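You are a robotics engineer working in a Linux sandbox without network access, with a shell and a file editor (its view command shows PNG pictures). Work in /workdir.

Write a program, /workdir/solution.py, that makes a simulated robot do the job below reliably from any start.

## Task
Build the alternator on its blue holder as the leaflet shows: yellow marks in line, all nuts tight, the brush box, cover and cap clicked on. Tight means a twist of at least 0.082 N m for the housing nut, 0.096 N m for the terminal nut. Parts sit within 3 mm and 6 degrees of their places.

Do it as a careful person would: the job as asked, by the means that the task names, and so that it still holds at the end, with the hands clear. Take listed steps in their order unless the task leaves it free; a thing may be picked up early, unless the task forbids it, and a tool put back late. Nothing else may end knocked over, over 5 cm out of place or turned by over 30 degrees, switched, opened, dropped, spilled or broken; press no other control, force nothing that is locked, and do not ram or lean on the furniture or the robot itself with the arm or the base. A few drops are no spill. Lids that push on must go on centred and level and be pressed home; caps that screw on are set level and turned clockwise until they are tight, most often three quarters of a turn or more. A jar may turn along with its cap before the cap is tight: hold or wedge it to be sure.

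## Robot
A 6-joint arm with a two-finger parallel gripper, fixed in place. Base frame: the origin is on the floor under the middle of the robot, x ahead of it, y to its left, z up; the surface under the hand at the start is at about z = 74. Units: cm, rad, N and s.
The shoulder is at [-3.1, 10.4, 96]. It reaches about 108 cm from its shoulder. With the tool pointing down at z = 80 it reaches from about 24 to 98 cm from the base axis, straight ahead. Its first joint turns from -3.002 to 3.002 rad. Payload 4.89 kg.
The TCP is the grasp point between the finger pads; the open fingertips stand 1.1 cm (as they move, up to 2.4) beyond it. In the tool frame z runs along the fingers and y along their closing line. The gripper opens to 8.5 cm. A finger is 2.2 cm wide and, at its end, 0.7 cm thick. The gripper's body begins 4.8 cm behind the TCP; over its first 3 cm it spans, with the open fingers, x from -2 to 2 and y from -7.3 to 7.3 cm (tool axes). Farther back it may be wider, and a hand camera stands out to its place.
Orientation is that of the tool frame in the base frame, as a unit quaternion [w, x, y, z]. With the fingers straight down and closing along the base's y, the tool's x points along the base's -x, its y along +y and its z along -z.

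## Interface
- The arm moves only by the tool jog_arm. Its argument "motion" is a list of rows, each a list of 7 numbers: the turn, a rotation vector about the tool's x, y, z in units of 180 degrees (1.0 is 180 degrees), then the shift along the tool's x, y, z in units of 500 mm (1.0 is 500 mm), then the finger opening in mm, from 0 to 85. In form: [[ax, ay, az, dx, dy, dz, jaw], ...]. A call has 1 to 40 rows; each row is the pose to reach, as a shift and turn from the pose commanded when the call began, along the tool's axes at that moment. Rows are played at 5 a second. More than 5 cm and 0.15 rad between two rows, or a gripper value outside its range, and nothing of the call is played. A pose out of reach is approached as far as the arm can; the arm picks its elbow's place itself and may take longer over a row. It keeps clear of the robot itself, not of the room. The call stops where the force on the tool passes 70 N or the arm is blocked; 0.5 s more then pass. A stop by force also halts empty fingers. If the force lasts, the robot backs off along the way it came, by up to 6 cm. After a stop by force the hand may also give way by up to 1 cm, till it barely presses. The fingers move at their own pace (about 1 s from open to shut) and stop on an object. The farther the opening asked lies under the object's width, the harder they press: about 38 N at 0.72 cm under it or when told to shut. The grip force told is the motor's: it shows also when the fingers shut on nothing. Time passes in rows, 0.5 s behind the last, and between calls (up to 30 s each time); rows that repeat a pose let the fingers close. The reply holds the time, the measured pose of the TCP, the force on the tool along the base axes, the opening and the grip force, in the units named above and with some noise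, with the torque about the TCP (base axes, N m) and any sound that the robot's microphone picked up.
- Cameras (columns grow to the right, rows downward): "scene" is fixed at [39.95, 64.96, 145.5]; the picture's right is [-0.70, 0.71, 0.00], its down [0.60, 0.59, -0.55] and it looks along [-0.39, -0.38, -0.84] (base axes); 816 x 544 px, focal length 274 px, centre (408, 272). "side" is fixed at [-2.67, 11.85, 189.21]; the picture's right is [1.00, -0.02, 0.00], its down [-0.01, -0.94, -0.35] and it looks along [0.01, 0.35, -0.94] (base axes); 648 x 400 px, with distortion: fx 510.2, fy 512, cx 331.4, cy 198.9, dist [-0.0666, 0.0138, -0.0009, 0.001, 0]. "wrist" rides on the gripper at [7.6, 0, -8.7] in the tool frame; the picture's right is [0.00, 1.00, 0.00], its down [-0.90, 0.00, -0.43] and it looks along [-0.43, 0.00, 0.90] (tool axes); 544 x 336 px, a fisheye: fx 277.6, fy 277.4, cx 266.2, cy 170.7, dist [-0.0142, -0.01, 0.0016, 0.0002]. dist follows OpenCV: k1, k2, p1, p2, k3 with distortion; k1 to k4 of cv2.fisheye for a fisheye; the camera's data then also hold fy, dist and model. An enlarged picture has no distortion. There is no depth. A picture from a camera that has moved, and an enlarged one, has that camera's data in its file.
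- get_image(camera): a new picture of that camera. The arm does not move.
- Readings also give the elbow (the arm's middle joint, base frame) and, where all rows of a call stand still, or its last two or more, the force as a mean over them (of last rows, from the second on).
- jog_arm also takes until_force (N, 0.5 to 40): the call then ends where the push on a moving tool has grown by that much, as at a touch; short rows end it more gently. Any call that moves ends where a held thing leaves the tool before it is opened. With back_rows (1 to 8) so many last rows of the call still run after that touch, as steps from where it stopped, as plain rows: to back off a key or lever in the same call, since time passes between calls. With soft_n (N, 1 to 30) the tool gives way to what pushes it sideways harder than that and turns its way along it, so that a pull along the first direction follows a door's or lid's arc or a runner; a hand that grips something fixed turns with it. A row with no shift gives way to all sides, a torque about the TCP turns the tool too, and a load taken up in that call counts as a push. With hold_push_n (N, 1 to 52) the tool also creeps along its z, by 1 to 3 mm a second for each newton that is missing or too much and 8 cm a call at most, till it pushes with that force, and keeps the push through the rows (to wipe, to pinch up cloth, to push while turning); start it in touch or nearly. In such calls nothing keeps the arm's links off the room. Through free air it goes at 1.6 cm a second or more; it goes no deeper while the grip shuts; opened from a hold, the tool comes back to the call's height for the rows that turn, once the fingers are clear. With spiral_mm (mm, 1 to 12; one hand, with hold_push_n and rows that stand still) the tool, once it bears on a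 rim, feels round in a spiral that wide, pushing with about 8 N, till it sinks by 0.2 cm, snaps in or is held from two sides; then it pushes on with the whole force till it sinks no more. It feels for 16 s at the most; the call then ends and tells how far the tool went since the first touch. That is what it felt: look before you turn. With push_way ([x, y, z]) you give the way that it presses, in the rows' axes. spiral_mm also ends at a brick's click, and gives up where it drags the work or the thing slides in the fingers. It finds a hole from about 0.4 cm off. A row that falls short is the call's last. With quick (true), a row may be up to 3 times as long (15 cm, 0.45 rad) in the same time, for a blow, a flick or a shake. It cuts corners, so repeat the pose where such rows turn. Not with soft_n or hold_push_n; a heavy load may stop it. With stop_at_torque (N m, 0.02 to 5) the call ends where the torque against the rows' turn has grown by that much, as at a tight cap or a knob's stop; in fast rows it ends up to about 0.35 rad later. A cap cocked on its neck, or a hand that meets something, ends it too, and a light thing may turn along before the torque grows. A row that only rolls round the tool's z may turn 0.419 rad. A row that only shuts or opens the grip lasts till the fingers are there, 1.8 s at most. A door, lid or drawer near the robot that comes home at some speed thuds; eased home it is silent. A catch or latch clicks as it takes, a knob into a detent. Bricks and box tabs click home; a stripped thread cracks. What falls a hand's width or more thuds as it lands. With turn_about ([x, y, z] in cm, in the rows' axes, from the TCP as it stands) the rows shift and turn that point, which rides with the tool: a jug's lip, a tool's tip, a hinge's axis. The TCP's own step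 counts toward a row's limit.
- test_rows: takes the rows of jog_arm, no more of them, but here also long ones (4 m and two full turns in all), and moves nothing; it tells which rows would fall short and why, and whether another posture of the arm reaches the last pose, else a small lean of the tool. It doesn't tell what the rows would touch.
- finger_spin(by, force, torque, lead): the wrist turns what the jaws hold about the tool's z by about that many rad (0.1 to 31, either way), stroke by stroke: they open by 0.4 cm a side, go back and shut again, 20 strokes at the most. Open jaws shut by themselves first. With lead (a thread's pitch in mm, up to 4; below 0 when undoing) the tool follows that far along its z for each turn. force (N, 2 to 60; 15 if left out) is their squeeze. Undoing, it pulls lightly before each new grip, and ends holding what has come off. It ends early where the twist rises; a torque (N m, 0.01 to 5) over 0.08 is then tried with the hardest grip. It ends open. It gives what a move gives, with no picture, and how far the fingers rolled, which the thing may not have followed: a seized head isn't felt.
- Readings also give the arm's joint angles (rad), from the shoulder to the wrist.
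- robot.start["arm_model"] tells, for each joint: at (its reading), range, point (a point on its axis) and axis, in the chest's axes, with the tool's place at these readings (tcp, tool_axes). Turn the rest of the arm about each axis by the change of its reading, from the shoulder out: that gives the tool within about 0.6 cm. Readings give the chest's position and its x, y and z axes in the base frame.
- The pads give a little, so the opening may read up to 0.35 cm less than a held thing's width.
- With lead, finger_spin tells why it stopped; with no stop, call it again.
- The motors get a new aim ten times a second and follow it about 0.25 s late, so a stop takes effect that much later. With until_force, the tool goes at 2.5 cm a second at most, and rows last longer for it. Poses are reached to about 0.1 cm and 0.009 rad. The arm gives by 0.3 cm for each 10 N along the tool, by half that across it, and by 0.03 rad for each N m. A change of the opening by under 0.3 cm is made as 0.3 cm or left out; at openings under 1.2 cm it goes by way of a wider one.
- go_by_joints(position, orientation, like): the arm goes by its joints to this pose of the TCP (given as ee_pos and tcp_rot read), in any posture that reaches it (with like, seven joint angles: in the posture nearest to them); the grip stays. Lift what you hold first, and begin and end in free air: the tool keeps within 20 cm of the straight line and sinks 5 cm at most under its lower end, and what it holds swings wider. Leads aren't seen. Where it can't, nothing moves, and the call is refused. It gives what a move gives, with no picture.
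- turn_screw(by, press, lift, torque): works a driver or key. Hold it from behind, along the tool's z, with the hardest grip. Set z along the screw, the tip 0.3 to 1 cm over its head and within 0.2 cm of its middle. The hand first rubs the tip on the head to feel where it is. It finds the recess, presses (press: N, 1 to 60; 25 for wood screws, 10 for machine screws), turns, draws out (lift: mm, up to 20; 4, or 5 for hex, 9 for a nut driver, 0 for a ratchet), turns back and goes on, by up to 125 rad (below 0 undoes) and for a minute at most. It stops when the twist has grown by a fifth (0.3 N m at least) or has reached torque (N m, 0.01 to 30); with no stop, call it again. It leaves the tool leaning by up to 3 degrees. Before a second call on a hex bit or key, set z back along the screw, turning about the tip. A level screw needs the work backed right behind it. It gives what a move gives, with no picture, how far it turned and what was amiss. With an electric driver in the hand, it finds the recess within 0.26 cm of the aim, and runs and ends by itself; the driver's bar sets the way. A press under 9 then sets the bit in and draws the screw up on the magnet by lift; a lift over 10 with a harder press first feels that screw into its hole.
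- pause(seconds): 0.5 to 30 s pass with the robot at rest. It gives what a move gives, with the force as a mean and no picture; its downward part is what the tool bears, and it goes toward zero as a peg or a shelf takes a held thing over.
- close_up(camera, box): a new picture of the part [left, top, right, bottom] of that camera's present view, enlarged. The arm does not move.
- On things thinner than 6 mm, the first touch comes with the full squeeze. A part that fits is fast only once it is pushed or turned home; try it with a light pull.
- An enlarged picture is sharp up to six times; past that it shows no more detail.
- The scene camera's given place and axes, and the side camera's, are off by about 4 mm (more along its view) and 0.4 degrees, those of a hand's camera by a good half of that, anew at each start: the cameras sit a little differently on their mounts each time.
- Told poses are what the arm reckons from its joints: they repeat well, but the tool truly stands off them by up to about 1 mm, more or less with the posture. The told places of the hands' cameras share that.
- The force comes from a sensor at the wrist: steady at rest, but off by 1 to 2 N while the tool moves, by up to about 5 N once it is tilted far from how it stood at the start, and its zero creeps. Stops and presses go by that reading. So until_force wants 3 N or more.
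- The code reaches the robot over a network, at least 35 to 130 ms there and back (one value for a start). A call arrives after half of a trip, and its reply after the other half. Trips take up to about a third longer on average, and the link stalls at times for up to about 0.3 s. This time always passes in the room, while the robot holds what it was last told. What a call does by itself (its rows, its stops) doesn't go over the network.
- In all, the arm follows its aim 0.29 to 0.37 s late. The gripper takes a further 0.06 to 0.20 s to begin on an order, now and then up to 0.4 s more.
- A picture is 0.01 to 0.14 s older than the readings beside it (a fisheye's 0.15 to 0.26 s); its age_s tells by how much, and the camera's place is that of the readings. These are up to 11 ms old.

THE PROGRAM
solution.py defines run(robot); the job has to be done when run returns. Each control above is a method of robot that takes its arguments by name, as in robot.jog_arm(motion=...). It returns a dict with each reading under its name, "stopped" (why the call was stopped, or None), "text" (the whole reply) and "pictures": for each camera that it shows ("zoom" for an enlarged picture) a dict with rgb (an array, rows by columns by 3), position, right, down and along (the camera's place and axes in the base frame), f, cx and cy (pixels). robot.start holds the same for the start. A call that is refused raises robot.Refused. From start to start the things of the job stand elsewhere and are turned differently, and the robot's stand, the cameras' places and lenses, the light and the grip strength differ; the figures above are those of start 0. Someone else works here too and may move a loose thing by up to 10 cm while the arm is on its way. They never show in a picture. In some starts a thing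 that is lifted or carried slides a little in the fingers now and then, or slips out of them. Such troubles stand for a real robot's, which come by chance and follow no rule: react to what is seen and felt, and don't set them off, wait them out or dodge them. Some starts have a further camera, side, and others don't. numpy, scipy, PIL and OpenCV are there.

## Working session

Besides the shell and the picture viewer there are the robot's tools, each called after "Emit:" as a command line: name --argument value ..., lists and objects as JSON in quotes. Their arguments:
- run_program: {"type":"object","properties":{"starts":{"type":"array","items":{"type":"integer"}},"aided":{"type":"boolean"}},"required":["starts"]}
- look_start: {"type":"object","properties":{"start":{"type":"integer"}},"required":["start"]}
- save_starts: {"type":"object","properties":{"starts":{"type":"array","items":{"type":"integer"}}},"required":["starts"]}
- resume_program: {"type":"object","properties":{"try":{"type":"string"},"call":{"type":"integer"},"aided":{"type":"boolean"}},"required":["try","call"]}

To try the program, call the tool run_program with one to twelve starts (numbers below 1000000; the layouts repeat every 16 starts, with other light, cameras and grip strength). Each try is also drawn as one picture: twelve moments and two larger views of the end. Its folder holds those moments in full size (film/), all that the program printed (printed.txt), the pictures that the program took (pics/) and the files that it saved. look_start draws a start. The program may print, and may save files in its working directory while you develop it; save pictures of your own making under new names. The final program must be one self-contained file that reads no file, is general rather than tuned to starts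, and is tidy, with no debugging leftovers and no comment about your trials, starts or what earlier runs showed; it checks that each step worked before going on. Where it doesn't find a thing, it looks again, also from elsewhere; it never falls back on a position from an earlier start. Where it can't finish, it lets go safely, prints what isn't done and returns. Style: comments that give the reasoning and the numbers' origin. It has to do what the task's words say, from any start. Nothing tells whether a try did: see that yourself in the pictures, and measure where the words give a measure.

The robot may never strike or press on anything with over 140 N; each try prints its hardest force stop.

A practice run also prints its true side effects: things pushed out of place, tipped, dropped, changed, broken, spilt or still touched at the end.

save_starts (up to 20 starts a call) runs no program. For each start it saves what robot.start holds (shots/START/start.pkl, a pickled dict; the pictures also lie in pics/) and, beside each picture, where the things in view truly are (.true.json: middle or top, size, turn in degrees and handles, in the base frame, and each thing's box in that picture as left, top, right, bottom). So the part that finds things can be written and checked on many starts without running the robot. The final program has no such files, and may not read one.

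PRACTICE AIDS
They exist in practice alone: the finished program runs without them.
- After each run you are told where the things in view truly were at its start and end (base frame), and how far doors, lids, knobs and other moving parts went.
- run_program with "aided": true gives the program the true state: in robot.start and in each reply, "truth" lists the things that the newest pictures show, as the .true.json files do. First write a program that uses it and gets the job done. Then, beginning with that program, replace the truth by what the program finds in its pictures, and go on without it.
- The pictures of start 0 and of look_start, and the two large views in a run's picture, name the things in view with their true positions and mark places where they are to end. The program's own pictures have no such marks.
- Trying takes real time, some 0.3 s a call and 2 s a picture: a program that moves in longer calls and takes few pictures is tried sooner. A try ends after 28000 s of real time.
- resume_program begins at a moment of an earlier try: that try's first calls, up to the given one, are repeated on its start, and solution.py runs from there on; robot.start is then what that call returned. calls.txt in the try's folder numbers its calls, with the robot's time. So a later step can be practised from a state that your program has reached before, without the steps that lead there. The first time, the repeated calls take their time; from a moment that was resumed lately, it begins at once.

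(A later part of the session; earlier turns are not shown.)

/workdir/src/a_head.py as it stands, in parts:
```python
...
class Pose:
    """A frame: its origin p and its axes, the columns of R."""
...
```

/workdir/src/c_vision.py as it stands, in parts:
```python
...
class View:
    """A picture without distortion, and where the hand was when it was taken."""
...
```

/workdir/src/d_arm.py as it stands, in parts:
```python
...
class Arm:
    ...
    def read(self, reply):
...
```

Emit:
run_program --starts '[0,1,2,3]' --aided true

```text
start 0: the program ran to its end; ended at 23 s after 24 calls; force stops 0; side effects: none; picture: runs/018_start0/film.png
truly, at the start (base frame, cm): drive end housing middle [1.6, 38.5, 78.9], turned 67.0 degrees; large bearing middle [8.3, 68.2, 74.5], turned 77.0 degrees; wound stator middle [-17.7, 52.4, 76.2], turned 0.0 degrees; small rotor middle [-31.0, 52.9, 80.9], turned -44.0 degrees; small bearing middle [33.8, 35.9, 74.4], turned 52.0 degrees; bearing sleeve middle [-11.9, 36.3, 74.5], turned 49.0 degrees; slip ring housing middle [-37.2, 73.3, 79.0], turned -137.0 degrees; small rectifier middle [28.1, 54.9, 75.0], turned -149.0 degrees; blue regulator middle [15.6, 44.1, 75.0], turned 48.0 degrees; terminal bush middle [12.7, 58.7, 75.2], turned -32.0 degrees; housing nut middle [17.0, 33.1, 74.5], turned 56.0 degrees; housing nut middle [15.8, 50.9, 74.5], turned 43.0 degrees; housing nut middle [35.4, 74.1, 74.5], turned -45.0 degrees; housing nut middle [25.9, 47.2, 74.5], turned -178.0 degrees; brush box middle [37.9, 61.5, 75.0], turned -144.0 degrees; end cover middle [32.4, 83.1, 76.3], turned 171.0 degrees
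truly, at the end (base frame, cm): drive end housing middle [1.6, 38.5, 78.9], turned 67.0 degrees; large bearing middle [8.3, 68.2, 74.5], turned 77.0 degrees; wound stator middle [-17.7, 52.4, 76.2], turned 0.0 degrees; small rotor middle [-31.0, 52.9, 80.9], turned -44.0 degrees; small bearing middle [33.8, 35.9, 74.4], turned 52.0 degrees; bearing sleeve middle [-11.9, 36.3, 74.5], turned 49.0 degrees; slip ring housing middle [-37.2, 73.3, 79.0], turned -137.0 degrees; small rectifier middle [28.1, 54.9, 75.0], turned -149.0 degrees; blue regulator middle [15.6, 44.1, 75.0], turned 48.0 degrees; terminal bush middle [12.7, 58.7, 75.2], turned -32.0 degrees; housing nut middle [17.0, 33.1, 74.5], turned 56.0 degrees; housing nut middle [15.8, 50.9, 74.5], turned 43.0 degrees; housing nut middle [35.4, 74.1, 74.5], turned -45.0 degrees; housing nut middle [25.9, 47.2, 74.5], turned -178.0 degrees; brush box middle [37.9, 61.5, 75.0], turned -144.0 degrees; end cover middle [32.4, 83.1, 76.3], turned 171.0 degrees
[3 4s] holder holder [ 2.434 56.518 74.047] -0.004 tilt 0.000 sup 0.93 
[6 4s] TROUBLE no way for the arm
[9 9s] pose 1 (67.04015886019364, 2.13360148341547)
[12 11s] pose 2 (67.0328673114913, 2.033643348869541)
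[15 13s] pose 3 (76.01273709056923, 1.9326619136601182)
[18 17s] pose 4 (57.99060958465603, 1.6325697396384622)
[21 20s] pose 5 (67.01397540811917, 1.2331426344813823)
[24 23s] pose 6 (57.97725847261148, 0.933884056005083)
real 24.41903805732727 1798249056.4737053

start 1: the program ran to its end; ended at 25 s after 21 calls; force stops 0; side effects: none; picture: runs/018_start1/film.png
truly, at the start (base frame, cm): drive end housing middle [26.1, 37.8, 78.9], turned -61.0 degrees; large bearing middle [77.8, 34.5, 74.5], turned 165.0 degrees; wound stator middle [26.2, 65.4, 76.2], turned -69.0 degrees; small rotor middle [41.7, 55.2, 80.9], turned -100.0 degrees; small bearing middle [46.7, 13.6, 74.4], turned 80.0 degrees; bearing sleeve middle [35.5, 44.7, 74.5], turned 162.0 degrees; slip ring housing middle [2.7, 60.9, 79.0], turned -108.0 degrees; small rectifier middle [65.0, 36.6, 75.0], turned 162.0 degrees; blue regulator middle [52.9, 57.1, 75.0], turned -38.0 degrees; terminal bush middle [60.9, 19.6, 75.2], turned -132.0 degrees; housing nut middle [60.1, 25.6, 74.5], turned 150.0 degrees; housing nut middle [89.8, 18.7, 74.5], turned -126.0 degrees; housing nut middle [33.8, 29.0, 74.5], turned 71.0 degrees; housing nut middle [66.9, 26.5, 74.5], turned -65.0 degrees; brush box middle [46.8, 33.3, 75.0], turned 112.0 degrees; end cover middle [75.9, 17.7, 76.3], turned 38.0 degrees
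truly, at the end (base frame, cm): drive end housing middle [26.1, 37.8, 78.9], turned -61.0 degrees; large bearing middle [77.8, 34.5, 74.5], turned 165.0 degrees; wound stator middle [26.2, 65.4, 76.2], turned -69.0 degrees; small rotor middle [41.7, 55.2, 80.9], turned -100.0 degrees; small bearing middle [46.7, 13.6, 74.4], turned 80.0 degrees; bearing sleeve middle [35.5, 44.7, 74.5], turned 162.0 degrees; slip ring housing middle [2.7, 60.9, 79.0], turned -108.0 degrees; small rectifier middle [65.0, 36.6, 75.0], turned 162.0 degrees; blue regulator middle [52.9, 57.1, 75.0], turned -38.0 degrees; terminal bush middle [60.9, 19.6, 75.2], turned -132.0 degrees; housing nut middle [60.1, 25.6, 74.5], turned 150.0 degrees; housing nut middle [89.8, 18.7, 74.5], turned -126.0 degrees; housing nut middle [33.8, 29.0, 74.5], turned 71.0 degrees; housing nut middle [66.9, 26.5, 74.5], turned -65.0 degrees; brush box middle [46.8, 33.3, 75.0], turned 112.0 degrees; end cover middle [75.9, 17.7, 76.3], turned 38.0 degrees
[3 4s] holder holder [49.042 45.446 73.906] -0.783 tilt 0.000 sup 0.91 
[6 9s] pose 0 (58.02029386344057, 1.5119898993527356)
[9 13s] pose 1 (75.9807745419853, 1.2122875253374643)
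[12 16s] pose 2 (66.97761566374245, 0.9122149815332912)
[15 18s] pose 3 (58.011647968317526, 0.8128269613181988)
[18 21s] pose 4 (67.0089076168236, 0.5121862281085475)
[21 24s] pose 5 (76.054208299081, 0.21209431550439228)
real 24.147955417633057 1798249061.7412605

start 2: the program ran to its end; ended at 29 s after 28 calls; force stops 0; side effects: none; picture: runs/018_start2/film.png
truly, at the start (base frame, cm): drive end housing middle [59.1, 10.2, 78.9], turned -90.0 degrees; large bearing middle [40.2, -21.8, 74.5], turned -29.0 degrees; wound stator middle [40.2, 26.9, 76.2], turned 24.0 degrees; small rotor middle [35.2, 8.5, 80.9], turned -75.0 degrees; small bearing middle [39.8, -55.0, 74.4], turned -4.0 degrees; bearing sleeve middle [43.7, -49.7, 74.5], turned -14.0 degrees; slip ring housing middle [65.0, 29.8, 79.0], turned -23.0 degrees; small rectifier middle [47.5, -10.3, 75.0], turned 33.0 degrees; blue regulator middle [54.6, -32.5, 75.0], turned 150.0 degrees; terminal bush middle [61.6, -47.3, 75.2], turned -161.0 degrees; housing nut middle [58.2, -42.2, 74.5], turned -150.0 degrees; housing nut middle [49.2, -18.4, 74.5], turned -175.0 degrees; housing nut middle [50.1, -37.3, 74.5], turned -168.0 degrees; housing nut middle [63.3, -34.5, 74.5], turned -102.0 degrees; brush box middle [46.0, -28.4, 75.0], turned 123.0 degrees; end cover middle [78.6, -41.2, 76.3], turned -96.0 degrees
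truly, at the end (base frame, cm): drive end housing middle [59.1, 10.2, 78.9], turned -90.0 degrees; large bearing middle [40.2, -21.8, 74.5], turned -29.0 degrees; wound stator middle [40.2, 26.9, 76.2], turned 24.0 degrees; small rotor middle [35.2, 8.5, 80.9], turned -75.0 degrees; small bearing middle [39.8, -55.0, 74.4], turned -4.0 degrees; bearing sleeve middle [43.7, -49.7, 74.5], turned -14.0 degrees; slip ring housing middle [65.0, 29.8, 79.0], turned -23.0 degrees; small rectifier middle [47.5, -10.3, 75.0], turned 33.0 degrees; blue regulator middle [54.6, -32.5, 75.0], turned 150.0 degrees; terminal bush middle [61.6, -47.3, 75.2], turned -161.0 degrees; housing nut middle [58.2, -42.2, 74.5], turned -150.0 degrees; housing nut middle [49.2, -18.4, 74.5], turned -175.0 degrees; housing nut middle [50.1, -37.3, 74.5], turned -168.0 degrees; housing nut middle [63.3, -34.5, 74.5], turned -102.0 degrees; brush box middle [46.0, -28.4, 75.0], turned 123.0 degrees; end cover middle [78.6, -41.2, 76.3], turned -96.0 degrees
[3 5s] holder holder [ 61.527 -12.566  74.05 ] -1.57 tilt 0.000 sup 0.96 
[6 11s] pose 0 (66.97638091148252, -0.8206677066523658)
[9 13s] pose 1 (76.04691446732078, -0.6211972370824659)
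[12 16s] pose 2 (66.99243912562073, -0.5202199691595127)
[15 18s] pose 3 (66.97347609315197, -0.42083192513052)
[18 21s] pose 4 (58.022582672611186, -0.12076365489163778)
[21 24s] pose 5 (58.01843241591417, 0.2799332576277064)
[24 26s] pose 6 (58.02398297256058, 0.47914008711780587)
[28 29s] pose 7 (49.015680144215075, 0.6794565357549149)
real 30.40017342567444 1798249054.7495794

start 3: the program ran to its end; ended at 28 s after 26 calls; force stops 0; side effects: none; picture: runs/018_start3/film.png
truly, at the start (base frame, cm): drive end housing middle [41.0, 7.2, 78.9], turned -125.0 degrees; large bearing middle [58.8, 15.8, 74.5], turned 174.0 degrees; wound stator middle [42.8, 42.3, 76.2], turned 11.0 degrees; small rotor middle [69.2, 11.8, 81.2], turned -123.0 degrees; small bearing middle [73.4, -32.1, 74.4], turned 82.0 degrees; bearing sleeve middle [71.3, 2.2, 74.5], turned 101.0 degrees; slip ring housing middle [59.5, 34.9, 79.0], turned 64.0 degrees; small rectifier middle [67.5, -24.1, 75.0], turned -11.0 degrees; blue regulator middle [53.5, -35.2, 75.0], turned -155.0 degrees; terminal bush middle [54.5, -26.8, 75.2], turned -178.0 degrees; housing nut middle [35.1, -35.4, 74.5], turned -178.0 degrees; housing nut middle [71.3, -5.0, 74.5], turned 150.0 degrees; housing nut middle [63.7, -15.7, 74.5], turned -74.0 degrees; housing nut middle [43.2, -31.9, 74.5], turned 28.0 degrees; brush box middle [60.8, -35.2, 75.0], turned 156.0 degrees; end cover middle [75.3, -44.2, 76.3], turned -15.0 degrees
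truly, at the end (base frame, cm): drive end housing middle [41.0, 7.2, 78.9], turned -125.0 degrees; large bearing middle [58.8, 15.8, 74.5], turned 174.0 degrees; wound stator middle [42.8, 42.3, 76.2], turned 11.0 degrees; small rotor middle [69.2, 11.8, 81.2], turned -123.0 degrees; small bearing middle [73.4, -32.1, 74.4], turned 82.0 degrees; bearing sleeve middle [71.3, 2.2, 74.5], turned 101.0 degrees; slip ring housing middle [59.5, 34.9, 79.0], turned 64.0 degrees; small rectifier middle [67.5, -24.1, 75.0], turned -11.0 degrees; blue regulator middle [53.5, -35.2, 75.0], turned -155.0 degrees; terminal bush middle [54.5, -26.8, 75.2], turned -178.0 degrees; housing nut middle [35.1, -35.4, 74.5], turned -178.0 degrees; housing nut middle [71.3, -5.0, 74.5], turned 150.0 degrees; housing nut middle [63.7, -15.7, 74.5], turned -74.0 degrees; housing nut middle [43.2, -31.9, 74.5], turned 28.0 degrees; brush box middle [60.8, -35.2, 75.0], turned 156.0 degrees; end cover middle [75.3, -44.2, 76.3], turned -15.0 degrees
[2 4s] holder holder [61.662 -2.159 74.016] -1.573 tilt 0.000 sup 0.91 
[6 10s] pose 0 (48.945694396953854, -0.7374165059313235)
[10 13s] pose 1 (67.01727911516551, -0.4390880997401932)
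[13 16s] pose 2 (57.957350698595604, -0.23899446941137995)
[16 18s] pose 3 (57.97756290152252, 0.06092330301469338)
[19 22s] pose 4 (75.99176600132412, 0.36225148853190237)
[22 25s] pose 5 (58.035073877785315, 0.4612587717477921)
[26 28s] pose 6 (48.98615824904011, 0.8627014630710268)
real 26.354647397994995 1798249060.9931893
```

```bash
cd /workdir
cat > dev/off.py <<'E'
import pickle, glob, sys, time
for f in sorted(glob.glob('/workdir/src/[a-y]_*.py')): exec(open(f).read())
np.set_printoptions(suppress=True, precision=2, linewidth=170)
def load(f):
    d = pickle.load(open(f, 'rb')); p, R = d['told']
    v = View(dict(rgb=cv2.imdecode(d['jpg'], 1), f=d['f'], cx=d['centre'][0], cy=d['centre'][1], position=p, right=R[:, 0], down=R[:, 1], along=R[:, 2]), d['tool'] and Pose(*d['tool']), d['opening'])
    v.camera = Pose(*d['camera']); v.d = d
    return v
def sheet(ims, cols, name='/workdir/tmp/s.png', scale=1):
    h, w = max(i.shape[0] for i in ims), max(i.shape[1] for i in ims)
    out = np.zeros((h * -(-len(ims) // cols), w * cols, 3), np.uint8)
    for k, i in enumerate(ims): out[k // cols * h:k // cols * h + i.shape[0], k % cols * w:k % cols * w + i.shape[1]] = i
    cv2.imwrite(name, cv2.resize(out[..., ::-1], None, fx=scale, fy=scale, interpolation=cv2.INTER_AREA))
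E
cat > tmp/t2.py <<'E'
exec(open('/workdir/dev/off.py').read())
vs=[load(f) for f in sorted(glob.glob('runs/018_start1/s*.pk'))]
print(vs[0].rgb.shape, vs[0].f)
sheet([v.rgb for v in vs],4)
E
python3 tmp/t2.py
```

```text
(544, 544, 3) 363.1
```

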